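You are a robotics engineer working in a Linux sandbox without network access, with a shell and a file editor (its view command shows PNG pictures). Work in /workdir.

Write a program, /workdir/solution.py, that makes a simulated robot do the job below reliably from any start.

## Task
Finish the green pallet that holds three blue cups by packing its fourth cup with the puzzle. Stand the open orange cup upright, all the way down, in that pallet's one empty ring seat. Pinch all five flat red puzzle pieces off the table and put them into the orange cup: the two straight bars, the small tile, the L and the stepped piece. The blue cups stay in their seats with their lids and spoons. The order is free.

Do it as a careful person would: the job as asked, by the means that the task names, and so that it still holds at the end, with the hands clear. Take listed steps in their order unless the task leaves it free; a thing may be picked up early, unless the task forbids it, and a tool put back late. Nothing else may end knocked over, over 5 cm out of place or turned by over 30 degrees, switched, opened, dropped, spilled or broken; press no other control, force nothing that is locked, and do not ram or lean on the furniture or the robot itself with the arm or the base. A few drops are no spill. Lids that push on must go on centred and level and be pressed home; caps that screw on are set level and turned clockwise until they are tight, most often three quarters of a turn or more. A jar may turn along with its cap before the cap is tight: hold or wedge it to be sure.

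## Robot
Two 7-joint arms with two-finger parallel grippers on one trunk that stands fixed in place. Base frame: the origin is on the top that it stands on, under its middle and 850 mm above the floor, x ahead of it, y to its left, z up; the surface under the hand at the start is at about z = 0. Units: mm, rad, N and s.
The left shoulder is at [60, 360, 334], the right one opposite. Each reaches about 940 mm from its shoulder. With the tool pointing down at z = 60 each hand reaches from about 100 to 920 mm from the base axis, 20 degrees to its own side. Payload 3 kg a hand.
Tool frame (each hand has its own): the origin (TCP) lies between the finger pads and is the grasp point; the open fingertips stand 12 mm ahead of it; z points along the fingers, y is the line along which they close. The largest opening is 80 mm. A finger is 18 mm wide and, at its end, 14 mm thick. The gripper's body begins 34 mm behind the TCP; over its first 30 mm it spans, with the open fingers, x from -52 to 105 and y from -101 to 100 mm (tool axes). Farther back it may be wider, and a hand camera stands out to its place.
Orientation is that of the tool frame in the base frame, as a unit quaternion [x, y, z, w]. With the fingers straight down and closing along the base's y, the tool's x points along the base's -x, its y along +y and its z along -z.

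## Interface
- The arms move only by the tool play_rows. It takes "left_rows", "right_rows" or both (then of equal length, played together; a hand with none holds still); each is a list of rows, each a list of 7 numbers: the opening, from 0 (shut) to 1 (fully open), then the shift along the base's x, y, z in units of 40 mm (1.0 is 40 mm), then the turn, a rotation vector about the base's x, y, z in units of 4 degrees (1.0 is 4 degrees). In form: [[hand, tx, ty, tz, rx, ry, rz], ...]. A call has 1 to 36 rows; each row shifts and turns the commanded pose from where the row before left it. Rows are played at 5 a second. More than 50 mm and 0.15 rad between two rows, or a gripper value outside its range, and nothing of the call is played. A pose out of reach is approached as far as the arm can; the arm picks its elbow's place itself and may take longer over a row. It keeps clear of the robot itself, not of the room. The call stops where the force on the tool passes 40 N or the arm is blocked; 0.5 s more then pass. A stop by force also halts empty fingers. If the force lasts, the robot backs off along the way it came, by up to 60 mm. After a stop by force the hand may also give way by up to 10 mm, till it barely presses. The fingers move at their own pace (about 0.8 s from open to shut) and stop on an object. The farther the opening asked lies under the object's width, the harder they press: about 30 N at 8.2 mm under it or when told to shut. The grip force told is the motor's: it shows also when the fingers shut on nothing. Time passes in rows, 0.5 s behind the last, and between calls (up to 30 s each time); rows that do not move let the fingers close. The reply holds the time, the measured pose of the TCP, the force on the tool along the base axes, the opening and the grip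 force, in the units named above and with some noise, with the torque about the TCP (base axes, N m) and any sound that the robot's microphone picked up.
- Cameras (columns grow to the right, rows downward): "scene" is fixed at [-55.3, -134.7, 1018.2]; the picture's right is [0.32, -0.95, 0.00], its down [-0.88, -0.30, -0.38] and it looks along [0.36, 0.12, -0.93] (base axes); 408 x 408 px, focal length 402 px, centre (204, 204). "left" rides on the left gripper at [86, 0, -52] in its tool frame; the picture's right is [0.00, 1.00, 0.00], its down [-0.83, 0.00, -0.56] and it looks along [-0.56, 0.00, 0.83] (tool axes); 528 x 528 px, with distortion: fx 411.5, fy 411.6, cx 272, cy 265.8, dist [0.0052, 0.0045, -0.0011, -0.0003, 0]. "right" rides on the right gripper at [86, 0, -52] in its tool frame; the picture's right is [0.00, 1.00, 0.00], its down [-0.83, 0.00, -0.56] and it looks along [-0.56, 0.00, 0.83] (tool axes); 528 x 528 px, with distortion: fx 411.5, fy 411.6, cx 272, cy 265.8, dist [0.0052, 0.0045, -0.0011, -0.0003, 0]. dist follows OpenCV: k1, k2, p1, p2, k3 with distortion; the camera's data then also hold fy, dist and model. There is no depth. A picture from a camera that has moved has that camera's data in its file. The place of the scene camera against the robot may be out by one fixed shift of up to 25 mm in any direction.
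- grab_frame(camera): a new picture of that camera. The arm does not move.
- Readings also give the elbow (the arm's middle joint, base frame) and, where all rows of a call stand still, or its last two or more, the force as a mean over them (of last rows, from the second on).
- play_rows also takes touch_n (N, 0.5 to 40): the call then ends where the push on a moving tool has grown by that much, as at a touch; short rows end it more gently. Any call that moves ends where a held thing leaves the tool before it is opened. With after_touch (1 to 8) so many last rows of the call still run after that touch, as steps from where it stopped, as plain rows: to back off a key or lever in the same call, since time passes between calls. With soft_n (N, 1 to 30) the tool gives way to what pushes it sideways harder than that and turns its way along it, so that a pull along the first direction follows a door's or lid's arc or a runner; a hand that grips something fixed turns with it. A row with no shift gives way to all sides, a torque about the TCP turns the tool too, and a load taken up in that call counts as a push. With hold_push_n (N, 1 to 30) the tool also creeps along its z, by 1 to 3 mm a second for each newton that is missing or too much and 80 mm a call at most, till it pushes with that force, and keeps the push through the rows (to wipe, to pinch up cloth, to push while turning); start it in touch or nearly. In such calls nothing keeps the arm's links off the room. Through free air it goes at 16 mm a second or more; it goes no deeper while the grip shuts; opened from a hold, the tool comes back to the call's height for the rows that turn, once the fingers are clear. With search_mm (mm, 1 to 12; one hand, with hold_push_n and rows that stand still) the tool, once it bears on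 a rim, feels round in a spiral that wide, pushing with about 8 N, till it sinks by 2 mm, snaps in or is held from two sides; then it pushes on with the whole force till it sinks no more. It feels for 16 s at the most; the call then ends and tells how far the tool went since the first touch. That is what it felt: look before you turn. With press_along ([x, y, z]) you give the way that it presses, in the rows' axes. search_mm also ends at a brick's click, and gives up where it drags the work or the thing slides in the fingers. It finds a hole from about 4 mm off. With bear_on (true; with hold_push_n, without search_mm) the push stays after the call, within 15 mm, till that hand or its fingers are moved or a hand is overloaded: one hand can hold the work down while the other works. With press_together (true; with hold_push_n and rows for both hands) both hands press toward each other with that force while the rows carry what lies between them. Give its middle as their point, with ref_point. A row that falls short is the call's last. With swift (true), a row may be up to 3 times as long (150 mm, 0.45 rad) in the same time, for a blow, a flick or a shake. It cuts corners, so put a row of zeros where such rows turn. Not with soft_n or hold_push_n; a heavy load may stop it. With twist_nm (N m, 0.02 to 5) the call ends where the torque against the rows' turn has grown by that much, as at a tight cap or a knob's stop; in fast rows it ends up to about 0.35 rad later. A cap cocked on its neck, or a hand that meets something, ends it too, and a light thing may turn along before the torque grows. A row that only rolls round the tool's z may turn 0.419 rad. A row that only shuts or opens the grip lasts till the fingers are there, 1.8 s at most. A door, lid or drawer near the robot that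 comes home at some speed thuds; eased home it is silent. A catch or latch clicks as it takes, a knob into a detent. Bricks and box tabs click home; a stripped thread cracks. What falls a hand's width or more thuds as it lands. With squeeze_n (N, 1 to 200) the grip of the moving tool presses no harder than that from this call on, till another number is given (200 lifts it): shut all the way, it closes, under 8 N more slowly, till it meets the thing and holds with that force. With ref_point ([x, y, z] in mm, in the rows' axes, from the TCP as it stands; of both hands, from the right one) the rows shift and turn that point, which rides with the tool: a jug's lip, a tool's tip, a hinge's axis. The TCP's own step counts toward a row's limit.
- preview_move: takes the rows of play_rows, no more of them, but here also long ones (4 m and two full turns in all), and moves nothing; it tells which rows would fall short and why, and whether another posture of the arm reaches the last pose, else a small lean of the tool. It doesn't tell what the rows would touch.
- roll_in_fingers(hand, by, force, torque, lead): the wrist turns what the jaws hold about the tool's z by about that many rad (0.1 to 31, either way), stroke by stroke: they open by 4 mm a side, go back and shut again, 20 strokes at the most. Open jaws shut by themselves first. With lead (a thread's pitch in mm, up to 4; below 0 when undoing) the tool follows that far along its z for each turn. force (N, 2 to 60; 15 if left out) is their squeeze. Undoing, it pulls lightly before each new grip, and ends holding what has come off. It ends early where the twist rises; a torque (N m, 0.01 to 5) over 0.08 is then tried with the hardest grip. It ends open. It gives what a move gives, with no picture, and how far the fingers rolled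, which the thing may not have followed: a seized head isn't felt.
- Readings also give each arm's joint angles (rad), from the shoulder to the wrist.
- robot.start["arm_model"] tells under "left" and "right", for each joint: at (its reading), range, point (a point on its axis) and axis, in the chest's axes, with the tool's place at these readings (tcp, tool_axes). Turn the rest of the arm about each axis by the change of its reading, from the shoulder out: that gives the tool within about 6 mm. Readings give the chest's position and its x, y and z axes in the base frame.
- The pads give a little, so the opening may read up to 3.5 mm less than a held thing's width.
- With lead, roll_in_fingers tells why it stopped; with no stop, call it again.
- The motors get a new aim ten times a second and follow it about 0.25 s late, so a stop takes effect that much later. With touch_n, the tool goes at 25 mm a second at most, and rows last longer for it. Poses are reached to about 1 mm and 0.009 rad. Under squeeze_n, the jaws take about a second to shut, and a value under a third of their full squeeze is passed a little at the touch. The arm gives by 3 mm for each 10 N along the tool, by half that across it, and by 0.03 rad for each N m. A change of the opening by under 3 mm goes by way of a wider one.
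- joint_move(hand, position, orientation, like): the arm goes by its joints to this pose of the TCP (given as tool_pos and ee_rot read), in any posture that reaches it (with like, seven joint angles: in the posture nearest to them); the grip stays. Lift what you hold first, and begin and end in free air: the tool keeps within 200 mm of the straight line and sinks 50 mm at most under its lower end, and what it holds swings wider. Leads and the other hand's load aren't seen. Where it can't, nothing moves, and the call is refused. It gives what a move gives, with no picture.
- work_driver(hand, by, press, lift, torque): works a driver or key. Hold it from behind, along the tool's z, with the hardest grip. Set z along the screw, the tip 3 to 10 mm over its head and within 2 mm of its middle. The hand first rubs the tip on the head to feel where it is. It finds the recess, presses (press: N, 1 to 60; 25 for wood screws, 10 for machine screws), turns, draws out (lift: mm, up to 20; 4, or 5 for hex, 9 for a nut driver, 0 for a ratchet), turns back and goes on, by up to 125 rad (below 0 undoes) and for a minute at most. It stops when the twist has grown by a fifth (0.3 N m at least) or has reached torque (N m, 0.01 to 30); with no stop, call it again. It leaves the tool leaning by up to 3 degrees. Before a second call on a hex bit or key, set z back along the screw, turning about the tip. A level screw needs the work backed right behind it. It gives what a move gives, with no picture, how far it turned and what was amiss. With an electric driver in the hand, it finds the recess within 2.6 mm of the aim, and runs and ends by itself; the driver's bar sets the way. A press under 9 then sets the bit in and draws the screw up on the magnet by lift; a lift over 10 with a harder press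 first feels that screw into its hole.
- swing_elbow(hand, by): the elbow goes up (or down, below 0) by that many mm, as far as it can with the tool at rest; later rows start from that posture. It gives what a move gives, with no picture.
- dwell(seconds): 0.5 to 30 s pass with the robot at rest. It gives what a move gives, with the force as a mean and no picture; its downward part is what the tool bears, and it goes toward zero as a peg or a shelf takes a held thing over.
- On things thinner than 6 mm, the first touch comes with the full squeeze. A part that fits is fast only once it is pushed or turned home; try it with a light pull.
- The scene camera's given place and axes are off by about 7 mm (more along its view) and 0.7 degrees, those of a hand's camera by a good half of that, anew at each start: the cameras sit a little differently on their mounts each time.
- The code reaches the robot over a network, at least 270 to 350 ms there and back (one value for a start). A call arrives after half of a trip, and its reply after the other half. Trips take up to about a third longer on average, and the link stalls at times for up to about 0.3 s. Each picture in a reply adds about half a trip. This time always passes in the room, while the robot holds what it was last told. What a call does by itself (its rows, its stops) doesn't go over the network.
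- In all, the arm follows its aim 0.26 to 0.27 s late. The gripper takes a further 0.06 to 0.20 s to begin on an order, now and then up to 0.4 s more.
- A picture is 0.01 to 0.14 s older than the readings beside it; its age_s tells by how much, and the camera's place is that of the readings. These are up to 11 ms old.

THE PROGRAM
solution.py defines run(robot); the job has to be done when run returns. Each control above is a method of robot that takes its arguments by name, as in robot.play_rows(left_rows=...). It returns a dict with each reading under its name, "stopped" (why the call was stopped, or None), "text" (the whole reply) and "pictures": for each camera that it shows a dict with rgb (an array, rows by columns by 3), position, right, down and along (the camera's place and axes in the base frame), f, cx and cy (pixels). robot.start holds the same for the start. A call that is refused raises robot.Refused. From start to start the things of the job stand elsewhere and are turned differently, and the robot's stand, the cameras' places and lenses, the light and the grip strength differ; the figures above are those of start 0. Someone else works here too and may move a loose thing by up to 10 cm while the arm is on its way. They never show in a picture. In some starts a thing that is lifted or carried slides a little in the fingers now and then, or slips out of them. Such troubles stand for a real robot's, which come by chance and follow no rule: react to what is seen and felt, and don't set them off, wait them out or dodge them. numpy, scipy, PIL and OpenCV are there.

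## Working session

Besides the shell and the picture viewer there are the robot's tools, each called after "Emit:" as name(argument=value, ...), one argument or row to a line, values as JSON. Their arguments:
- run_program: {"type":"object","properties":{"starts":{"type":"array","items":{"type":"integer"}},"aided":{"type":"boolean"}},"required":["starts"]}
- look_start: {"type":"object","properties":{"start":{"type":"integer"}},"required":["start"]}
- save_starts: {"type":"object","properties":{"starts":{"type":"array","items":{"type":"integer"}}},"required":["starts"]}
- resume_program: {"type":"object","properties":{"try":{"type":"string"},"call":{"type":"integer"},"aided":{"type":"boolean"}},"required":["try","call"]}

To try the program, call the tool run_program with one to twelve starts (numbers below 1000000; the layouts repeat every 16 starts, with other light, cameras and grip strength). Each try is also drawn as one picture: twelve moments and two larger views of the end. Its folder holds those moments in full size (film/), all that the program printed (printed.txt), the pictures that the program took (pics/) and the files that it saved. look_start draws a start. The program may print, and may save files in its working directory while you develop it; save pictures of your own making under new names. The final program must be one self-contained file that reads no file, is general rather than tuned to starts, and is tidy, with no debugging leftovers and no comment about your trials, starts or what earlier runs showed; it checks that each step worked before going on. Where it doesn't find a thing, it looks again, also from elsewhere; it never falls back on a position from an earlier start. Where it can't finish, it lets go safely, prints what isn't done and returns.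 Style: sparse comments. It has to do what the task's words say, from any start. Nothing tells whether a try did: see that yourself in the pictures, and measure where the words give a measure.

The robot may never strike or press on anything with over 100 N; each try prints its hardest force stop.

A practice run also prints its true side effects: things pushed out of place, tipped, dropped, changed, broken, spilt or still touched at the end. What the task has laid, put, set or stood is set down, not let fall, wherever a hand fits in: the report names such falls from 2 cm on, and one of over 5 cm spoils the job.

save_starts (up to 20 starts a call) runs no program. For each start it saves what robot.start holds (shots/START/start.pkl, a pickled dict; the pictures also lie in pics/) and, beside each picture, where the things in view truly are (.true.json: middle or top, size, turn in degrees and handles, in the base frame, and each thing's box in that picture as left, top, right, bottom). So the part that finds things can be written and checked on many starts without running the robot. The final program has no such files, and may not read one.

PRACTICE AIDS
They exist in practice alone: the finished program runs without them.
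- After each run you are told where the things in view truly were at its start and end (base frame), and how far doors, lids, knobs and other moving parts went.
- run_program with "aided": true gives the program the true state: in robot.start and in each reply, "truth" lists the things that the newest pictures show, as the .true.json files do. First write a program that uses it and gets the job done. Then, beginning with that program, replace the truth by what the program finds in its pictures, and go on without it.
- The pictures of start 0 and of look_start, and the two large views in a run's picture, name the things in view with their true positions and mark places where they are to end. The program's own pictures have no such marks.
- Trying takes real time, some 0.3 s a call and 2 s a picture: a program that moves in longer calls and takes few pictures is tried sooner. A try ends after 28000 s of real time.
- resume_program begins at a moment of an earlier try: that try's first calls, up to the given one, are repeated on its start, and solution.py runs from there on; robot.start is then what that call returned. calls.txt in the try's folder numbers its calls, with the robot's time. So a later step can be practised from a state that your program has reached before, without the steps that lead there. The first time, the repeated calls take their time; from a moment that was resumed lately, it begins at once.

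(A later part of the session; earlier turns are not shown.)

```bash
cd /workdir && ls && wc -l main.py && ls runs | tail -30
```

```text
calib0.py
dev.py
dev_drop.py
e1.py
e2.py
e3.py
e4.py
e5.py
ed.py
geo.py
kin0.py
lg.sh
lib0.py
lq.sh
main.py
mk.sh
mont.py
ov.py
pics
pvsum.py
runs
s_only.py
shots
solution.py
start0
sweep.py
t1.py
t10.py
t11.py
t2.py
t3.py
t4.py
t5.py
t6.py
t7.py
t8.py
t9.py
t_off.py
tl.py
tmp
tri.py
tri2.py
1427 main.py
015_start3
015_start6
015_start8
015_start9
016_start100
016_start101
016_start102
016_start103
016_start104
016_start105
016_start106
016_start107
016_start108
016_start109
016_start110
016_start111
017_start8
018_start0
019_start200
019_start202
019_start204
019_start205
019_start206
019_start210
019_start320
019_start322
019_start326
019_start328
019_start333
019_start334
```

```bash
cd /workdir && sed -n 1,520p main.py
```

```text
"""Seat the orange cup in the loaded pallet, then pinch the five red puzzle pieces into it.

Units are mm and degrees. A pose is [x, y, z, yaw, pitch, roll]; all angles 0 is fingers down.
A prism is [x, y, angle, half length, half width, corner radius, top] and reaches down for ever.
"""
import copy
import functools
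import heapq
import itertools
from collections import namedtuple

import cv2
import numpy as np
from scipy.optimize import least_squares, minimize
from scipy.spatial.transform import Rotation

DOWN = np.diag([-1.0, 1.0, -1.0])
UP = np.array([0.0, 0.0, 1.0])
CAMERA_AT = np.array([86.0, 0.0, -52.0])
CAMERA_AXIS = np.array([-0.5626, 0.0, 0.8267])
CAMERA_ELEVATION = 55.8
FULL_GAP = 80.0
SQUEEZE = 25.0
PATIENCE = 10

PIECE_COUNT = 5
THICKNESS = 6.0
CUP_HEIGHT = 95.0
CUP_TAPER = 0.14
RIM_INNER, RIM_OUTER = 38.5, 41.0
LOOP_TOP = 79.0
PINCH_DEPTH = 12.0
WALL = 4.0
WAIST_LEVEL, WAIST = 38.0, 64.0
LYING_TILT = 82.0
SEAT_FLOOR = 27.0
RING_TOP = 29.5
POST_TOP = 51.0
LID_LEVEL = 124.0
TABLE_MIDDLE, TABLE_REACH = np.array([380.0, -200.0, 0.0]), 600.0
SEATS = np.array([[-57.5, -52.5], [57.5, -52.5], [57.5, 52.5], [-57.5, 52.5]])


class Setback(Exception):
    """A step did not work. The job looks again and has another go."""


# ---------------------------------------------------------------- geometry

def heading(angle):
    angle = np.radians(angle)
    return np.stack([np.cos(angle), np.sin(angle), np.zeros_like(angle)], axis=-1)


def bearing(vector):
    return np.degrees(np.arctan2(vector[1], vector[0]))


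def wrap(angle, around=0.0):
    return (angle - around + 180) % 360 - 180 + around


def unit(vector):
    return vector / np.linalg.norm(vector)


def apart(a, b):
    return np.hypot(a[0] - b[0], a[1] - b[1])


def turned(xy, angle):
    c, s, _ = heading(angle)
    return np.asarray(xy, float) @ np.array([[c, s], [-s, c]])


def frame(pose):
    return Rotation.from_euler("ZYX", pose[3:], degrees=True).as_matrix() @ DOWN


def to_base(pose, points):
    return pose[:3] + points @ frame(pose).T


def to_tool(pose, points):
    return (points - pose[:3]) @ frame(pose)


def shifted(pose, by):
    return pose + np.r_[by, 0, 0, 0]


def wrist_of(pose):
    return to_base(pose, -207 * UP)


def pose_with(tool_point, target, yaw, pitch=0.0, roll=0.0):
    pose = np.array([0, 0, 0, yaw, pitch, roll], float)
    return shifted(pose, target - to_base(pose, np.asarray(tool_point, float)))


def view_pose(target, distance, yaw, elevation):
    return pose_with(CAMERA_AT + distance * CAMERA_AXIS, target, yaw, elevation - CAMERA_ELEVATION)


def between(a, b, step, turn):
    count = max(np.linalg.norm(b[:3] - a[:3]) / step, np.abs(b[3:] - a[3:]).sum() / turn, 1)
    return list(np.linspace(a, b, int(np.ceil(count)) + 1)[1:])


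def box(x, y, half_x, half_y, top=0.0, angle=0.0):
    return [x, y, angle, half_x, half_y, 0.0, top]


def disc(x, y, radius, top=0.0):
    return [x, y, 0.0, 0.0, 0.0, radius, top]


def laid(prisms, x, y, yaw, z=0.0):
    prisms = np.array(prisms, float)
    prisms[:, :2] = turned(prisms[:, :2], yaw) + [x, y]
    prisms[:, 2] += yaw
    prisms[:, 6] += z
    return prisms


def side_distances(points, prisms):
    c, s, _ = heading(prisms[:, 2]).T
    dx, dy = points[:, :1] - prisms[:, 0], points[:, 1:2] - prisms[:, 1]
    u, v = np.abs(dx * c + dy * s) - prisms[:, 3], np.abs(dy * c - dx * s) - prisms[:, 4]
    return np.hypot(np.maximum(u, 0), np.maximum(v, 0)) + np.minimum(np.maximum(u, v), 0) - prisms[:, 5]


def clearance(points, prisms, enough=40.0):
    """Least distance from the points to the prisms, negative inside."""
    middle = points.mean(axis=0, keepdims=True)
    spread = np.linalg.norm((points - middle)[:, :2], axis=1).max()
    near = side_distances(middle, prisms)[0] < spread + enough
    prisms = prisms[near & (prisms[:, 6] > points[:, 2].min() - enough)]
    if not len(prisms):
        return enough
    points = points[points[:, 2] < prisms[:, 6].max() + enough]
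    side, up = side_distances(points, prisms), points[:, 2:] - prisms[:, 6]
    distance = np.hypot(np.maximum(side, 0), np.maximum(up, 0)) + np.minimum(np.maximum(side, up), 0)
    return min(distance.min(), enough)


def shell(xs, ys, zs, step):
    axes = [np.linspace(lo, hi, int(np.ceil((hi - lo) / step)) + 1) for lo, hi in (xs, ys, zs)]
    points = np.stack(np.meshgrid(*axes), axis=-1).reshape(-1, 3)
    return points[((points == points.min(axis=0)) | (points == points.max(axis=0))).any(axis=1)]


def circle(radius, z, count=36):
    return radius * heading(np.arange(count) * 360 / count) + z * UP


# ---------------------------------------------------------------- models

# The hand behind its fingers, as ranges along the tool's axes and the spacing of test points.
HAND_BLOCKS = [
    ((-23, 23), (-102, 102), (-60, -34), 11),
    ((-31, 31), (-102, 102), (-148, -60), 24),
    ((-52, -30), (-17, 17), (-82, -46), 12),
    ((70, 108), (-15, 15), (-82, -48), 12),
    ((31, 70), (-8, 8), (-98, -66), 16),
    ((-44, 44), (-44, 44), (-260, -100), 32),
]
HAND_BODY = np.vstack([shell(*block) for block in HAND_BLOCKS])
HAND_PRISMS = np.array([box(np.mean(xs), 0, np.ptp(xs) / 2, ys[1], zs[1]) for xs, ys, zs, _ in HAND_BLOCKS])


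def finger_points(gap):
    points = []
    for z in (12, 6, 0, -5, -10, -15, -20, -25, -34):
        thick, wide = np.interp(z, [-25, -5], [26, 14.5]), np.interp(z, [-34, -5], [11, 9])
        points += [(x * wide, side * (gap / 2 + y * thick), z)
                   for x in (-1, 0, 1) for y in (0, 0.5, 1) for side in (-1, 1)]
    return np.array(points)


def hand_points(gap):
    return np.vstack([finger_points(gap), HAND_BODY])


# The cup about the middle of its foot, with its loop along x.
CUP_SLEEVE = np.vstack([circle(26.6, 1.9, 72), circle(36.2, 65, 72)])
CUP_COLLAR = np.vstack([circle(39.0, 68.8, 72), circle(RIM_OUTER, CUP_HEIGHT - 1, 72)])
CUP_LOOP = shell((44, 58), (-10.5, 10.5), (65, LOOP_TOP), 7)
CUP_POINTS = np.vstack([*(circle(26.5 + CUP_TAPER * z, z) for z in (0, 20, 40, 60, 80)),
                        circle(RIM_OUTER, CUP_HEIGHT), CUP_LOOP])


class Cup(namedtuple("Cup", "foot axes")):
    @classmethod
    def standing(cls, foot, loop):
        return cls(foot, Rotation.from_euler("z", loop, degrees=True).as_matrix())

    @property
    def tilt(self):
        return round(np.degrees(np.arccos(min(self.axes[2, 2], 1))), 2)

    @property
    def on_its_foot(self):
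        return self.tilt < 15 and self.foot[2] < 12

    @property
    def rim(self):
        return self.at(CUP_HEIGHT * UP)

    def at(self, points):
        return self.foot + points @ self.axes.T

    def moved(self, shift, turn=(0, 0, 0), pivot=0.0):
        turn = Rotation.from_rotvec(turn, degrees=True).as_matrix()
        return Cup(pivot + turn @ (self.foot - pivot) + shift, turn @ self.axes)

    def carried(self, pose, to):
        return Cup(to_base(to, to_tool(pose, self.foot)), frame(to) @ frame(pose).T @ self.axes)

    def prisms(self):
        rings = [(self.at(z * UP), 27.5 + CUP_TAPER * z) for z in (0, 30, 60, CUP_HEIGHT)]
        discs = [disc(x, y, radius, z + radius * np.sin(np.radians(self.tilt))) for (x, y, z), radius in rings]
        loop = self.at(CUP_LOOP)
        return np.array(discs + [disc(*loop.mean(axis=0)[:2], 13, loop[:, 2].max())])


class Pattern:
    """A flat outline as weighted points: +1 where its colour is, -1 just beside it."""

    def __init__(self, solid, band, step, thickness=0.0, holes=None, hidden=None):
        solid = np.array(solid, float)
        reach = (np.hypot(*solid[:, :2].T) + np.hypot(*solid[:, 3:5].T) + solid[:, 5]).max() + band
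        line = (np.arange(-np.ceil(reach / step), np.ceil(reach / step)) + 0.5) * step
        points = np.stack(np.meshgrid(line, line), axis=-1).reshape(-1, 2)
        distance = side_distances(points, solid).min(axis=1)
        if holes:
            distance = np.maximum(distance, -side_distances(points, np.array(holes)).min(axis=1))
        keep = distance < band
        if hidden:
            keep &= side_distances(points, np.array(hidden)).min(axis=1) > 0
        weights = np.clip(-2 * distance[keep] / step, -1, 1)
        self.points, self.weights = points[keep], weights / weights[weights > 0].sum()
        self.step, self.thickness = step, thickness
        self.half = int(np.linalg.norm(self.points, axis=1).max() / step) + 2

    @functools.lru_cache(maxsize=None)
    def kernel(self, angle):
        kernel = np.zeros((2 * self.half + 1,) * 2, np.float32)
        columns, rows = np.rint(turned(self.points, angle) / self.step + self.half).astype(int).T
        np.add.at(kernel, (rows, columns), self.weights)
        return kernel


# A grip is (x, y, direction of closing, width, how little it is liked).
Shape = namedtuple("Shape", "name prisms grips pattern")
Piece = namedtuple("Piece", "shape x y z yaw")


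def shapes(name, boxes, grips):
    for flip in (1, -1) if len(boxes) > 1 else (1,):
        prisms = [box(x, flip * y, half_x, half_y, THICKNESS) for x, y, half_x, half_y in boxes]
        yield Shape(name, prisms, [(x, flip * y, *rest) for x, y, *rest in grips], Pattern(prisms, 7, 1.0, THICKNESS - 1))


SHAPES = [
    *shapes("bar", [(0, 0, 21.5, 8.5)],
            [(0, 0, 90, 17, 0), (10, 0, 90, 17, 2), (-10, 0, 90, 17, 2), (0, 0, 0, 43, 12)]),
    *shapes("tile", [(0, 0, 17, 12)],
            [(0, 0, 90, 24, 0), (7, 0, 90, 24, 2), (-7, 0, 90, 24, 2), (0, 0, 0, 34, 4)]),
    *shapes("L", [(0, -8.5, 22.5, 7), (13.5, 0, 9, 15.5)],
            [(-10, -8.5, 90, 14, 0), (-15, -8.5, 90, 14, 2), (13.5, 0, 90, 31, 3),
             (13.5, 12, 0, 18, 6), (0, -8.5, 0, 45, 12)]),
    *shapes("stepped piece", [(0, 7, 21, 7.5), (9.75, 0, 11.25, 14.5)],
            [(9.75, 0, 90, 29, 0), (-15, 7, 90, 15, 2), (9.75, -13.5, 0, 22.5, 9), (0, 7, 0, 42, 10)]),
]

PALLET = [box(0, 0, 106.5, 101.5, 30)] + [
    box(*(seat + 37 * heading(angle)[:2]), 7.5, 5.5, POST_TOP, angle) for seat in SEATS for angle in (0, 90, 180, 270)]
PALLET_RINGS = Pattern([disc(*seat, 44) for seat in SEATS], 8, 2.5, holes=[disc(*seat, 29.5) for seat in SEATS])
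SEAT_RING = Pattern([disc(0, 0, 60)], 7, 1.0, holes=[disc(0, 0, 29.5)],
                    hidden=[box(*(65 * heading(angle)[:2]), 27, 65, angle=angle) for angle in range(0, 360, 15)])
# The three lids about the empty seat, for either kind of corner that this seat can be.
LID_PLACES = [(SEATS[1:] - SEATS[0]) * [1, flip] for flip in (1, -1)]
LID_PATTERNS = [Pattern([disc(*place, 46) for place in places], 15, 2.5, 10) for places in LID_PLACES]

# The suction tool's stand, the vacuum unit, the table, its duct and the conveyor, about the tool's axis.
HOLDER = [box(-78, -43, 40, 24, 50, 27.5), box(1, -1, 49.5, 38.5, 49.5, 27.5)]
HOLDER_PATTERN = Pattern(HOLDER, 10, 2.5, 10, hidden=[disc(0, 0, 36), box(27, 13, 35, 23, angle=27.5)])
STATION = HOLDER + [
    disc(0, 0, 30, 113), disc(0, 0, 35, 100), disc(-36, -4, 8, 90), disc(22, 26, 9, 100),
    box(-111, -31, 17, 4, 40, 27.5), box(-101, -85.5, 21, 45.5, 37.5), disc(-77.5, -240, 159, 35),
    box(-57, -260, 92, 97, 208), box(-19, -165, 43, 20, 190), disc(16, -141, 20, 145),
    box(-10, -170, 50, 24, 235), box(-10, -230, 45, 50, 261),
    box(-885, 0, 1000, 2000), box(150, 0, 35, 2000, -8), box(285, 0, 100, 2000, 28),
]
ROBOT_STAND = np.array([disc(60, -360, 80, 420), disc(60, 360, 80, 420), disc(-10, 0, 60, 150), disc(-10, 0, 35, 1000)])
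TABLE = np.array([box(0, 0, 2000, 2000)])


def in_work_area(point):
    return np.abs(point - TABLE_MIDDLE).max() < TABLE_REACH


def piece_prisms(piece):
    return laid(piece.shape.prisms, piece.x, piece.y, piece.yaw, piece.z)


def piece_corners(piece):
    return np.array([(*(turned((u * half_x, v * half_y), angle) + (x, y)), top - down)
                     for x, y, angle, half_x, half_y, _, top in piece_prisms(piece)
                     for u in (-1, 1) for v in (-1, 1) for down in (0, THICKNESS)])


def pallet_outline(pallet):
    x, y, angle, half_x, half_y = pallet[0, :5]
    return np.array([(*(turned((u * (half_x + 4), v * (half_y + 4)), angle) + (x, y)), z)
                     for u in (-1, 1) for v in (-1, 1) for z in (0, pallet[:, 6].max())])


# ---------------------------------------------------------------- seeing

class View:
    """One picture of a hand camera, sorted into colours."""

    def __init__(self, picture, gap, mount):
        self.focal = np.array([picture["f"], picture.get("fy", picture["f"])], float)
        self.centre = np.array([picture["cx"], picture["cy"]], float) - 0.5
        self.given_place = np.array(picture["position"], float)
        self.given_axes = Rotation.from_matrix([picture[k] for k in ("right", "down", "along")]).as_matrix()
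        self.remount(mount)

        matrix = np.array([[self.focal[0], 0, self.centre[0]], [0, self.focal[1], self.centre[1]], [0, 0, 1]])
        rgb = np.ascontiguousarray(np.asarray(picture["rgb"])[..., :3], np.float32)
        rgb = cv2.undistort(rgb, matrix, np.array(picture.get("dist", np.zeros(5)), float))
        rgb = cv2.GaussianBlur(rgb, (0, 0), 0.6) + 1
        grey = rgb[(rgb.max(axis=2) < 1.25 * rgb.min(axis=2)) & (rgb.min(axis=2) > 70)]
        table = np.percentile(grey, 70, axis=0) if len(grey) > 5000 else np.full(3, 160.0)
        r, g, b = np.moveaxis(rgb / table.astype(np.float32), 2, 0)
        warm = (r > 1.4 * g) & (r > 1.6 * b) & (r > 0.25)
        yellowness = (g - b) / np.maximum(r - b, 1e-3)
        self.layers = {
            "pale": np.minimum(np.minimum(r, g), b),
            "grey": np.maximum(np.maximum(r, g), b) < 1.5 * np.minimum(np.minimum(r, g), b),
            "red": warm & (r > 1.55 * g) & (yellowness < 0.2) & (r - g > 0.4 * cv2.dilate(r - g, np.ones((5, 5)))),
            "orange": warm & (yellowness > 0.24),
            "green": (g > 1.3 * r) & (g > 1.6 * b) & (r > b) & (g > 0.15),
            "dark green": (g > 1.6 * r) & (g > 1.3 * b) & (b > r) & (g > 0.15),
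            "blue": (b > 1.7 * r) & (b > 1.2 * g) & (b > 0.25),
            "black": np.maximum(np.maximum(r, g), b) < 0.4,
        }
        rows, columns = np.indices(r.shape)
        self.seen = (rows < self.centre[1] + 0.26 * self.focal[1]) | (
            np.abs(columns - self.centre[0]) < self.focal[0] * gap / 220 - 6)
        self.seen[:3] = self.seen[-3:] = self.seen[:, :3] = self.seen[:, -3:] = False

    def remount(self, mount):
        self.place = self.given_place + mount[:3] @ self.given_axes
        self.axes = Rotation.from_rotvec(mount[3:], degrees=True).as_matrix().T @ self.given_axes

    def carried(self, pose, to):
        """This view as if the hand had been at another pose."""
        view = copy.copy(self)
        view.place, view.axes = to_base(to, to_tool(pose, self.place)), self.axes @ frame(pose) @ frame(to).T
        view.seen = np.ones_like(self.seen)
        return view

    def project(self, points):
        local = (points - self.place) @ self.axes.T
        return local[..., :2] / np.maximum(local[..., 2:], 1e-3) * self.focal + self.centre

    def ray(self, pixel):
        return np.r_[(pixel - self.centre) / self.focal, 1] @ self.axes

    def on_level(self, pixel, z):
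        ray = self.ray(pixel)
        return self.place + np.multiply.outer((z - self.place[2]) / min(ray[2], -1e-3), ray)

    def sample(self, image, points):
        """The image's values at a 2D array of points, and whether each point is in sight."""
        pixels = np.clip(self.project(points), -9, 9999).astype(np.float32)
        return [cv2.remap(layer.astype(np.float32), pixels, None, cv2.INTER_LINEAR) for layer in (image, self.seen)]

    def blobs(self, colour, thinnest=1):
        """(middle pixel, area at unit distance, whether wholly in sight) of each patch of a colour."""
        mask = (self.layers[colour] & self.seen).astype(np.uint8)
        mask = cv2.morphologyEx(mask, cv2.MORPH_OPEN, np.ones((thinnest, thinnest), np.uint8))
        count, labels, stats, middles = cv2.connectedComponentsWithStats(mask)
        cut = set(np.unique(labels[cv2.dilate((~self.seen).astype(np.uint8), np.ones((3, 3))) > 0]))
        return [(middles[i], stats[i, 4] / self.focal.prod(), i not in cut)
                for i in range(1, count) if stats[i, 4] > 50]


def climb(score, start, steps, tries=800):
    simplex = np.vstack([start, start + np.diag(steps)])
    result = minimize(lambda x: -score(x), start, method="Nelder-Mead",
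                      options={"initial_simplex": simplex, "xatol": 0.05, "fatol": 1e-4, "maxfev": tries})
    return -result.fun, result.x


def chart(views, layer, around, half, step, thickness=0.0):
    """The mean of a layer of all views, drawn on the level of a point as a square about it."""
    line = np.arange(-half, half + 1) * step
    grid = around + np.stack([*np.meshgrid(line, line), np.zeros((len(line),) * 2)], axis=-1)
    total, count = np.zeros((2, len(line), len(line)), np.float32)
    for view in views:
        value, seen = view.sample(view.layers[layer], grid + thickness / 2 * UP)
        if thickness:
            value, seen = np.minimum((value, seen), view.sample(view.layers[layer], grid - thickness / 2 * UP))
        total += value * seen
        count += seen
    return total / np.maximum(count, 1e-3) * (count > 0.5)


def locate(views, colour, patterns, around, reach, angles):
    """Best (score, pattern number, [x, y, yaw]) on the level of a point, within reach of it."""
    step = patterns[0].step
    span = int(reach / step)
    half = span + max(pattern.half for pattern in patterns)
    image = chart(views, colour, around, half, step, patterns[0].thickness)
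    smooth = cv2.GaussianBlur(image, (0, 0), 1.0)
    found = []
    for number, pattern in enumerate(patterns):
        window = slice(half - span - pattern.half, half + span + pattern.half + 1)
        starts = []
        for angle in angles:
            match = cv2.matchTemplate(image[window, window], pattern.kernel(angle), cv2.TM_CCORR)
            _, peak, _, corner = cv2.minMaxLoc(match)
            starts.append((peak, *((np.array(corner) - span) * step), angle))

        def score(x):
            pixels = ((turned(pattern.points, x[2]) + x[:2]) / step + half).astype(np.float32)
            return float(cv2.remap(smooth, pixels[None], None, cv2.INTER_LINEAR)[0] @ pattern.weights)

        value, place = climb(score, np.array(max(starts)[1:]), [step, step, 2.0])
        found.append((value, number, place + [around[0], around[1], 0]))
    return max(found, key=lambda entry: entry[0])


def fit_mount(views):
    """The camera's offset on its mount that makes all sightings of the red pieces agree."""
    groups = []
    for view in views:
        for pixel, _, whole in view.blobs("red"):
            if not whole:
                continue
            point = view.on_level(pixel, THICKNESS / 2)
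            group = next((g for g in groups if apart(g[0], point) < 18), None)
            if group is None:
                groups.append((point, [(view, pixel)]))
            else:
                group[1].append((view, pixel))
    groups = [group for group in groups if len(group[1]) >= 3]
    if not groups:
        return None

    def misfit(x):
        for view in views:
            view.remount(x[:6])
        points = x[6:].reshape(-1, 3)
        errors = [(view.project(point) - pixel) / 0.4
                  for point, (_, sightings) in zip(points, groups) for view, pixel in sightings]
        return np.concatenate(errors + [(points[:, 2] - THICKNESS / 2) / 0.5, x[:6] / [4, 4, 7, 0.5, 0.5, 0.5]])

    x = np.concatenate([np.zeros(6)] + [point for point, _ in groups])
    for loss in ("soft_l1", "cauchy"):
        x = least_squares(misfit, x, loss=loss, f_scale=1.5, max_nfev=60).x
    return x[:6]


def flat_things(views, colour):
    """Middles of the piece-sized patches of a colour, their heights found by crossing the views."""
    levels = np.arange(-12.0, 140.0)
    spots = [(view, *blob) for view in views for blob in view.blobs(colour)]
    spots.sort(key=lambda spot: (not spot[3], -spot[2]))
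    middles = []
    while spots:
        view, pixel, area, whole = spots.pop(0)
        line = view.on_level(pixel, levels)
        depth = (line - view.place) @ view.axes[2]
        misses = np.array([np.linalg.norm(other.project(line) - at, axis=1) / other.focal[0]
                           * np.linalg.norm(line - other.place, axis=1)
                           if other is not view else np.full(len(levels), 99.0)
                           for other, at, _, _ in spots]).reshape(-1, len(levels))
        trust = np.array([1.0 if spot[3] and whole else 0.0 for spot in spots])
        support = trust @ np.exp(-(misses / 3) ** 2) + 0.4 * np.exp(-((levels - THICKNESS / 2) / 3) ** 2)
        best = int(np.argmax(support))
        if 150 < area * depth[best] ** 2 < 3000 and in_work_area(line[best]):
            spots = [spot for spot, miss in zip(spots, misses[:, best]) if miss > 14]
            if all(np.linalg.norm(line[best] - middle) > 20 for middle in middles):
                middles.append(line[best])
    return middles


def fit_piece(views, middle, reach=14, colour="red"):
    z = middle[2] - THICKNESS / 2
    z = 0.0 if abs(z) < 3.5 else z
    around = np.array([middle[0], middle[1], z + THICKNESS / 2])
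    score, number, (x, y, yaw) = locate(views, colour, [shape.pattern for shape in SHAPES], around, reach, range(0, 360, 9))
    return score, Piece(SHAPES[number], x, y, z, yaw)


def find_pieces(views, colour, least_score):
    pieces = []
    fits = [fit_piece(views, middle, colour=colour) for middle in flat_things(views, colour)]
    for score, piece in sorted(fits, key=lambda fit: -fit[0]):
        if score > least_score and all(apart(piece[1:], other[1:]) > 12 for other in pieces):
            pieces.append(piece)
    return pieces


def find_station(views):
    guesses = [view.on_level(pixel, 75.0) for view in views for pixel, _, _ in view.blobs("dark green")]
    fits = []
    while guesses:
        x, y, _ = guesses[0]
        guesses = [guess for guess in guesses if apart(guess, (x, y)) > 30]
        fits.append(locate(views, "black", [HOLDER_PATTERN], np.array([x, y, 44.0]), 60, range(0, 360, 4)))
    score, _, place = max(fits, key=lambda fit: fit[0], default=(0, 0, None))
    return laid(STATION, *place) if score > 0.45 else None
```

```bash
cd /workdir && sed -n 520,960p main.py
```

```text
def rim_contrast(views, middles):
    """How well a pale lip round a darker inside shows about each of these points."""
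    total, count = np.zeros((2, len(middles)))
    for view in views:
        lip, seen = view.sample(view.layers["pale"], middles[:, None] + circle(RIM_INNER + 1.0, 0, 60))
        wall, _ = view.sample(view.layers["pale"], middles[:, None] + circle(RIM_INNER - 1.2, 0, 60))
        grey, _ = view.sample(view.layers["grey"], middles[:, None] + circle(RIM_INNER - 2.5, 0, 60))
        total += (np.tanh(8 * (lip - wall) / (lip + wall + 0.2)) * grey * seen).sum(axis=1)
        count += seen.sum(axis=1)
    return total / np.maximum(count, 36)


def fit_rim(views, around, reach, free_height=False):
    line = np.arange(-reach, reach + 0.1, 1.25)
    heights = np.arange(-6, 30, 2.0) if free_height else [0.0]
    middles = around + np.array(list(itertools.product(line, line, heights)))
    best = middles[np.argmax(rim_contrast(views, middles))]
    free = 3 if free_height else 2
    score, x = climb(lambda x: rim_contrast(views, np.r_[x, best[free:]][None])[0], best[:free], np.full(free, 0.6))
    return score, np.r_[x, best[free:]]


def fit_loop(views, cup):
    """The cup turned about its axis so that its loop lies where the edges show it."""
    edges = [(r, side * t, 0, 1) for r in (46, 49, 52, 54) for side in (-1, 1) for t in (6, 10.5)]
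    edges += [(r, t, 1, 0) for r in (47, 54, 58) for t in (-5, -2, 2, 5)]
    edges = np.array(edges, float)
    angles = np.arange(0, 360, 3)
    flat = np.array([[turned(edges[:, :2] + side * edges[:, 2:], angle) for angle in angles] for side in (-1.2, 1.2)])
    points = cup.at(np.concatenate([flat, np.full((*flat.shape[:3], 1), LOOP_TOP)], axis=3))
    in_sight = [view for view in views if view.sample(view.seen, points[0])[1].mean() > 0.9] or views
    view = max(in_sight, key=lambda view: unit(view.place - cup.rim) @ cup.axes[:, 2])
    (a, seen), (b, _) = (view.sample(view.layers["pale"], side) for side in points)
    grey, _ = view.sample(view.layers["grey"], points[0])
    strength = (np.minimum(np.abs(a - b) / (a + b + 0.2), 0.04) * seen * grey * (points[0, ..., 2] > 0)).mean(axis=1)
    return cup.moved(0, angles[np.argmax(strength)] * cup.axes[:, 2], cup.foot)


def sleeve_is_orange(views, foot):
    """False only if the cup's side is well in sight and has another colour."""
    orange = total = 0.0
    for view in views:
        normals = heading(bearing(view.place - foot) + np.arange(-40, 41, 10))
        points = np.array([foot + (26 + CUP_TAPER * z) * normals + z * UP for z in range(28, 53, 8)])
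        rays = view.place - points
        value, seen = view.sample(view.layers["orange"], points)
        seen *= (rays * normals).sum(axis=2) > 0.48 * np.linalg.norm(rays, axis=2)
        orange, total = orange + (value * seen).sum(), total + seen.sum()
    return total < 20 or orange > 0.15 * total


def find_standing_cup(views, around, reach):
    """The upright cup that stands on the level of a point, within reach of it."""
    step = 1.5
    span, half = int(reach / step), int(RIM_OUTER / step)
    pale = cv2.GaussianBlur(chart(views, "pale", around + CUP_HEIGHT * UP, span + half, step), (0, 0), 0.6)
    slope = np.gradient(np.log(pale + 0.1))
    steepness = np.hypot(*slope) + 0.03
    offsets = np.mgrid[-half:half + 1, -half:half + 1] * step
    radius = np.hypot(*offsets) + 1e-6
    ring = np.exp(-((radius - RIM_INNER) / 1.2) ** 2)
    votes = sum(cv2.matchTemplate(part / steepness, (ring * offset / radius).astype(np.float32), cv2.TM_CCORR)
                for part, offset in zip(slope, offsets))
    fits = []
    for _ in range(4):
        corner = cv2.minMaxLoc(votes)[3]
        cv2.circle(votes, corner, 20, 0, -1)
        fits.append(fit_rim(views, around + np.r_[(np.array(corner) - span) * step, CUP_HEIGHT], 4))
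    for score, rim in sorted(fits, key=lambda fit: -fit[0]):
        foot = rim - CUP_HEIGHT * UP
        if score > 0.4 and (apart(foot, around) < 25 or sleeve_is_orange(views, foot)):
            return fit_loop(views, Cup.standing(foot, 0))
    return None


def hull(view, points):
    return cv2.convexHull(np.clip(view.project(points), -3000, 3000).astype(np.float32))


def sleeve_edge(view, near):
    """Pixels along the outline of the largest orange patch near a point, where that outline is in sight."""
    orange = view.layers["orange"].astype(np.uint8)
    for operation in (cv2.MORPH_CLOSE, cv2.MORPH_OPEN):
        orange = cv2.morphologyEx(orange, operation, np.ones((5, 5)))
    outlines = cv2.findContours(orange * view.seen, cv2.RETR_EXTERNAL, cv2.CHAIN_APPROX_NONE)[0]
    outlines = [outline for outline in outlines
                if np.linalg.norm(np.cross(unit(view.ray(outline[:, 0].mean(axis=0))), near - view.place)) < 55]
    edge = max(outlines, key=cv2.contourArea, default=np.zeros((0, 1, 2), int))[:, 0]
    edge = edge[cv2.erode(view.seen.astype(np.uint8), np.ones((3, 3)))[edge[:, 1], edge[:, 0]] > 0]
    return edge[::len(edge) // 80 + 1].astype(float) if len(edge) > 60 else []


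def sleeve_misses(view, edge, cup):
    """How far inside the outline of the cup's sleeve these pixels lie."""
    sleeve, collar = hull(view, cup.at(CUP_SLEEVE)), hull(view, cup.at(CUP_COLLAR))
    misses = np.array([cv2.pointPolygonTest(sleeve, tuple(pixel), True) for pixel in edge])
    if (view.place - cup.foot) @ cup.axes[:, 2] > CUP_COLLAR[0, 2]:
        misses = np.minimum(misses, [-cv2.pointPolygonTest(collar, tuple(pixel), True) for pixel in edge])
    return misses - 0.5


def sleeve_filling(view, cup):
    """The share of the place where the sleeve should show that is orange."""
    place = cv2.fillPoly(np.zeros(view.seen.shape, np.uint8), [np.int32(hull(view, cup.at(CUP_SLEEVE)))], 1)
    cv2.fillPoly(place, [np.int32(hull(view, cup.at(CUP_COLLAR)))], 0)
    place = (place > 0) & view.seen
    return view.layers["orange"][place].sum() / (place.sum() + 1)


def fit_sleeve(sightings, cup, axes, pivot, give):
    """(share of the edges that fit, cup) after shifting along three axes and turning about the first two."""
    def moved(x):
        return cup.moved(axes @ x[:3], axes[:, :2] @ x[3:], pivot)

    def misses(x):
        return np.concatenate([sleeve_misses(view, edge, moved(x)) for view, edge in sightings])

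    def misfit(x, scale):
        errors = misses(x)
        return np.r_[np.sign(errors) * scale * np.sqrt(np.log1p((errors / scale) ** 2)), x / give]

    x = np.zeros(5)
    for scale in (12.0, 2.0):
        x = least_squares(lambda x: misfit(x - 100, scale), x + 100, diff_step=1e-3, xtol=1e-4, max_nfev=25).x - 100
    return np.mean(np.abs(misses(x)) < 2.5), moved(x)


def fit_held_cup(view, pose, cup):
    """Where the cup hangs in the fingers, given where it should. None if it does not show."""
    edge = sleeve_edge(view, cup.at(WAIST_LEVEL * UP))
    if not len(edge):
        return None
    share, cup = fit_sleeve([(view, edge)], cup, frame(pose), pose[:3], np.array([1.0, 0.3, 2.0, 1.0, 1.5]))
    return cup if share > 0.3 else None


def orange_spots(views):
    """The points above the table where sightings of orange cross, the best supported first."""
    levels = np.arange(-90.0, 170.0, 4)
    blobs = [(view, pixel, area) for view in views for pixel, area, _ in view.blobs("orange", 5)]
    crossings = []
    for view, pixel, _ in blobs:
        line = view.on_level(pixel, levels)
        support = 0
        for other, at, area in blobs:
            depth = np.linalg.norm(line - other.place, axis=1)
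            miss = np.linalg.norm(other.project(line) - at, axis=1) / other.focal[0] * depth
            support += np.minimum(area * depth ** 2 / 600, 1) * np.exp(-(miss / 30) ** 2)
        crossings.append((support.max(), line[np.argmax(support)]))
    spots = []
    for support, point in sorted(crossings, key=lambda crossing: -crossing[0]):
        if support > 1.1 and point[2] > 10 and in_work_area(point) and all(apart(point, spot) > 70 for spot in spots):
            spots.append(point)
    return spots


def find_fallen_cup(views):
    """The cup in any attitude, by the outline of its sleeve."""
    for middle in orange_spots(views)[:6]:
        sightings = [(view, sleeve_edge(view, middle)[::2]) for view in views]
        sightings = sorted((sighting for sighting in sightings if len(sighting[1])),
                           key=lambda sighting: -cv2.contourArea(np.float32(sighting[1])))[:4]
        if len(sightings) < 2:
            continue
        guesses = [Cup.standing(middle - 30 * UP, 0).moved(0, tilt * heading(angle), middle)
                   for tilt, step in ((20, 90), (55, 60), (LYING_TILT, 30), (125, 90)) for angle in range(0, 360, step)]
        guesses.sort(key=lambda cup: sum(np.abs(sleeve_misses(view, edge, cup)).mean() for view, edge in sightings))
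        fits = [fit_sleeve(sightings, cup, cup.axes, middle, np.full(5, 40.0)) for cup in guesses[:10]]
        share, cup = max(fits, key=lambda fit: fit[0])
        if share > 0.4 and np.mean([sleeve_filling(view, cup) for view, _ in sightings]) > 0.5:
            return fit_loop(views, cup)
    return None


def blot_out(views, colour, outline):
    for view in views:
        corners = np.rint(hull(view, outline)).astype(np.int32)
        view.layers[colour] = cv2.fillPoly(view.layers[colour].astype(np.uint8), [corners], 0) > 0


# ---------------------------------------------------------------- moving

class Arm:
    def __init__(self, robot, side):
        self.robot, self.side = robot, side
        self.sign = 1 if side == "right" else -1
        self.shoulder = np.array([60.0, -360.0 * self.sign, 334.0])
        self.reply = robot.start
        self.mount = np.zeros(6)
        self.aim_gap = self.gap
        self.pose = np.zeros(6)
        self.pose = self.measured()

    @property
    def gap(self):
        return self.reply[self.side + "_finger_gap"]

    def measured(self):
        axes = Rotation.from_quat(self.reply[self.side + "_ee_rot"]).as_matrix()
        yaw, pitch, roll = Rotation.from_matrix(axes @ DOWN).as_euler("ZYX", degrees=True)
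        return np.r_[self.reply[self.side + "_tool_pos"], wrap(yaw, self.pose[3]), pitch, roll]

    def azimuth(self, point):
        return bearing(point[:2] - self.shoulder[:2])

    def easy_yaw(self, point):
        """The yaw in the middle of the wrist's range."""
        return self.azimuth(point) + 35 * self.sign

    def stretch(self, pose):
        """Distance from the shoulder to the last joint but two."""
        axis, wrist = frame(pose)[:, 2], wrist_of(pose)
        inward = -heading(self.azimuth(wrist))
        inward -= axis * (inward @ axis)
        return np.linalg.norm(wrist + 88 * inward / np.linalg.norm(inward) - self.shoulder)

    def strain(self, pose):
        """0 well inside the arm's reach, 1 about at its limit."""
        stretch = self.stretch(pose)
        twist = abs(pose[3] - self.easy_yaw(wrist_of(pose)))
        return max(0, (225 - stretch) / 30, (stretch - 665) / 40, (twist - 110) / 35)

    def raised(self, pose, height):
        """The pose at a travelling height, and far enough out for the elbow."""
        pose = shifted(pose, max(0, height - pose[2]) * UP)
        outward = heading(np.clip(self.azimuth(wrist_of(pose)), -50, 50))
        while apart(pose, self.shoulder) < 250 or self.stretch(pose) < 235:
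            pose = shifted(pose, 10 * outward)
        return pose

    def pose_at(self, point, axes):
        pose = np.r_[point, Rotation.from_matrix(axes @ DOWN).as_euler("ZYX", degrees=True)]
        pose[3] = wrap(pose[3], self.easy_yaw(wrist_of(pose)))
        return pose

    def rows(self, poses):
        rows = []
        for a, b in zip([self.pose, *poses], poses):
            turn = Rotation.from_matrix(frame(b) @ frame(a).T).as_rotvec(degrees=True)
            rows.append(np.r_[np.clip(self.aim_gap / FULL_GAP, 0, 1), (b[:3] - a[:3]) / 40, turn / 4].tolist())
        return rows

    def steps(self, waypoints, step, turn):
        return [pose for a, b in zip([self.pose, *waypoints], waypoints) for pose in between(a, b, step, turn)]

    def reaches(self, waypoints):
        poses = self.steps(waypoints, 1000, 60)
        poses = [poses[i] for i in np.unique(np.linspace(0, len(poses) - 1, 36).round().astype(int))]
        text = self.robot.preview_move(**{self.side + "_rows": self.rows(poses)})["text"]
        return "fall short" not in text

    def play(self, poses, **options):
        """Run through these poses. True if the last one was reached."""
        for first in range(0, len(poses), 36):
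            part = poses[first:first + 36]
            self.reply = self.robot.play_rows(**{self.side + "_rows": self.rows(part)}, **options)
            self.pose = part[-1]
            if not self.reply["stopped"] and np.abs(self.measured() - self.pose).max() > 3:
                self.reply = self.robot.play_rows(**{self.side + "_rows": self.rows([self.pose] * 3)})
            error = self.measured() - self.pose
            if self.reply["stopped"] or np.abs(error).max() > 5:
                self.pose = self.pose + error
                return False
            self.pose = self.pose + 0.4 * error
        return True

    def move(self, *waypoints, step=45.0):
        if not self.play(self.steps(waypoints, step, 8) + [waypoints[-1]]):
            raise Setback(f"a move ended early ({self.reply['stopped']})")

    def feel(self, *waypoints, force=3.0, creep=0.0, creep_step=0.8):
        """Move until something is touched, creeping over the last stretch. True if it touched."""
        end = waypoints[-1]
        brisk = [pose for pose in self.steps(waypoints, 4.0, 2) if np.linalg.norm(pose[:3] - end[:3]) >= creep]
        return not self.play(brisk + between(brisk[-1] if brisk else self.pose, end, creep_step, 2), touch_n=force)

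    def withdraw(self):
        self.play(self.steps([shifted(self.pose, -55 * frame(self.pose)[:, 2])], 15, 8))

    def set_gap(self, gap, rise=0.0):
        self.aim_gap = gap
        self.play([shifted(self.pose, rise * UP)] * 3, squeeze_n=SQUEEZE)

    def holds(self):
        return self.aim_gap == 0 and self.gap > 1.2

    def look(self):
        return View(self.robot.grab_frame(camera=self.side)["pictures"][self.side], self.gap, self.mount)


# ---------------------------------------------------------------- the job

Pinch = namedtuple("Pinch", "pose hover gap width piece")


class Hold(namedtuple("Hold", "cost pick entry put goal gap width")):
    """A way to move the cup. The open fingers come by the entry pose."""

    @property
    def hover(self):
        return shifted(self.entry, -45 * frame(self.pick)[:, 2])


# Views as (azimuth from the shoulder, distance of the target, elevation, yaw off the azimuth).
SWEEP = [(-30, 330, 90, 0), (-32, 620, 70, 0), (-5, 620, 68, 0), (10, 330, 90, 0), (22, 620, 68, 0),
         (50, 780, 56, 0), (50, 560, 72, 0), (72, 640, 66, 0), (55, 330, 90, 0)]
WIDE_SWEEP = [(70, 330, 85, 40), (62, 620, 65, 30), (35, 700, 62, -40), (30, 430, 80, 90), (8, 680, 62, 50),
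              (-5, 400, 80, -70), (-20, 680, 62, -40), (-30, 480, 75, 90), (-50, 560, 70, 30), (-65, 330, 90, 0)]


class Job:
    def __init__(self, robot):
        self.robot = robot
        self.arm = Arm(robot, "right")
        self.calibrated = False
        self.station = self.spare_pallet = self.loaded_pallet = self.seat = self.cup = None
        self.pieces, self.strays = [], []
        self.seated = False
        self.packed = 0
        self.failed_pinches, self.trouble_spots = [], []

    # -- what is where

    def obstacles(self, without=None, above=-np.inf):
        parts = [ROBOT_STAND, TABLE if self.station is None else self.station, self.spare_pallet, self.loaded_pallet]
        parts += [piece_prisms(piece) for piece in self.pieces + self.strays if piece is not without]
        if self.cup and self.cup is not without:
            parts.append(self.cup.prisms())
        prisms = np.vstack([part for part in parts if part is not None])
        return prisms[prisms[:, 6] > above]

    def route(self, goal, load=np.zeros((0, 3))):
        """Waypoints to a pose, at the lowest height that keeps the hand and its load well clear."""
        arm, prisms = self.arm, self.obstacles()
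        points = np.vstack([hand_points(max(arm.gap, arm.aim_gap)), load])
        for height in (100, 160, 220, 290, 360):
            start, end = arm.raised(arm.pose, height), arm.raised(goal, height)
            path = [start] + [arm.raised(pose, height) for pose in between(start, end, 44, 24)]
            if all(clearance(to_base(pose, points), prisms) > 18 for pose in path):
                break
        return path + [goal]

    def look_from(self, target, distance, yaw, elevation):
        arm = self.arm
        pose = view_pose(target, distance, yaw, elevation)
        while arm.stretch(pose) > 680 and elevation > 50:
            elevation -= 2
            pose = view_pose(target, distance, yaw, elevation)
        pose[3] = wrap(yaw, arm.easy_yaw(pose))
        arm.aim_gap = FULL_GAP
        arm.play(arm.steps(self.route(arm.raised(pose, 0)), 45, 8))
        return arm.look()

    def sweep(self, places):
        arm = self.arm
        if abs(places[0][0] - arm.azimuth(arm.pose)) > abs(places[-1][0] - arm.azimuth(arm.pose)):
            places = places[::-1]
        arm.play(arm.steps([arm.raised(arm.pose, 330)], 45, 8))
        return [self.look_from(arm.shoulder * [1, 1, 0] + distance * heading(azimuth), 540, azimuth + yaw, elevation)
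                for azimuth, distance, elevation, yaw in places]

    def calibrate(self, views):
        arm = self.arm
        marks = flat_things(views, "red")
        if not marks:
            return
        middle = np.median(marks, axis=0)
        azimuth = arm.azimuth(middle)
        target = arm.shoulder * [1, 1, 0] + np.clip(apart(middle, arm.shoulder), 400, 500) * heading(azimuth)
        views += [self.look_from(target, 430, azimuth + yaw, elevation) for yaw, elevation in ((-70, 70), (60, 62), (140, 78))]
        mount = fit_mount(views)
        if mount is not None:
            arm.mount, self.calibrated = mount, True
        for view in views:
            view.remount(arm.mount)

    def find_pallets(self, views):
        score, number, place = locate(views, "blue", LID_PATTERNS, TABLE_MIDDLE + LID_LEVEL * UP, TABLE_REACH, range(0, 360, 4))
        if score > 0.4 and (self.seat is None or apart(place, self.seat) > 12):
            self.set_loaded_pallet(place, number)
        if self.seat is not None:
            for colour in ("green", "dark green"):
                blot_out(views, colour, pallet_outline(self.loaded_pallet))
        score, _, place = locate(views, "green", [PALLET_RINGS], TABLE_MIDDLE + RING_TOP * UP, TABLE_REACH, range(0, 180, 4))
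        if score > 0.3:
            self.spare_pallet = laid(PALLET, *place)
            blot_out(views, "green", pallet_outline(self.spare_pallet))

    def set_loaded_pallet(self, place, number):
        lids = LID_PLACES[number]
        middle = lids[1] / 2
        spoons = lids + 50 * (lids - middle) / np.linalg.norm(middle)
        prisms = [*laid(PALLET, *middle, 0), *(disc(*lid, 49, 132) for lid in lids),
                  *(disc(*spoon, 36, 151) for spoon in spoons)]
        self.loaded_pallet = laid(prisms, *place)
        self.seat = np.array([place[0], place[1], SEAT_FLOOR])

    def find_cup(self, views, around, reach):
        cup = find_standing_cup(views, around * [1, 1, 0], reach)
        if cup is None and self.seat is not None:
            cup = find_standing_cup(views, self.seat, 110)
        return cup or find_fallen_cup(views)

    def survey(self, wide):
        views = self.sweep(SWEEP)
        if wide:
            views += self.sweep(WIDE_SWEEP)
        if wide and self.seat is not None:
            views += [self.look_from(self.seat, 400, self.arm.azimuth(self.seat) + yaw, 54) for yaw in (-70, 0, 70)]
        if not self.calibrated:
            self.calibrate(views)
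        self.find_pallets(views)
        if self.station is None:
            self.station = find_station(views)
        if not self.seated:
            self.cup = self.find_cup(views, TABLE_MIDDLE, TABLE_REACH)
        if self.cup:
            blot_out(views, "red", self.cup.at(circle(RIM_OUTER, CUP_HEIGHT)))
        self.pieces, self.strays = find_pieces(views, "red", 0.15), find_pieces(views, "green", 0.6)

    # -- the cup

    def measure_seat(self):
        middle = np.r_[self.loaded_pallet[0, :2], LID_LEVEL]
        view = self.look_from(middle, 380, self.arm.azimuth(middle), 62)
        score, number, place = locate([view], "blue", LID_PATTERNS, middle, 200, range(0, 360, 4))
        if score < 0.5:
            raise Setback("the three blue cups are not where they were")
        target = np.r_[place[:2], RING_TOP]
        view = self.look_from(target, 280, self.arm.azimuth(target), 78)
        score, _, (x, y, _) = locate([view], "green", [SEAT_RING], target, 15, [0])
        if score < 0.6:
            raise Setback("the fourth seat does not look empty")
        self.set_loaded_pallet((x, y, place[2]), number)

    def look_for_cup(self):
        arm, target = self.arm, self.cup.at(60 * UP)
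        azimuth = arm.azimuth(target)
        places = [(azimuth + 30, 60), (azimuth, 88)]
```

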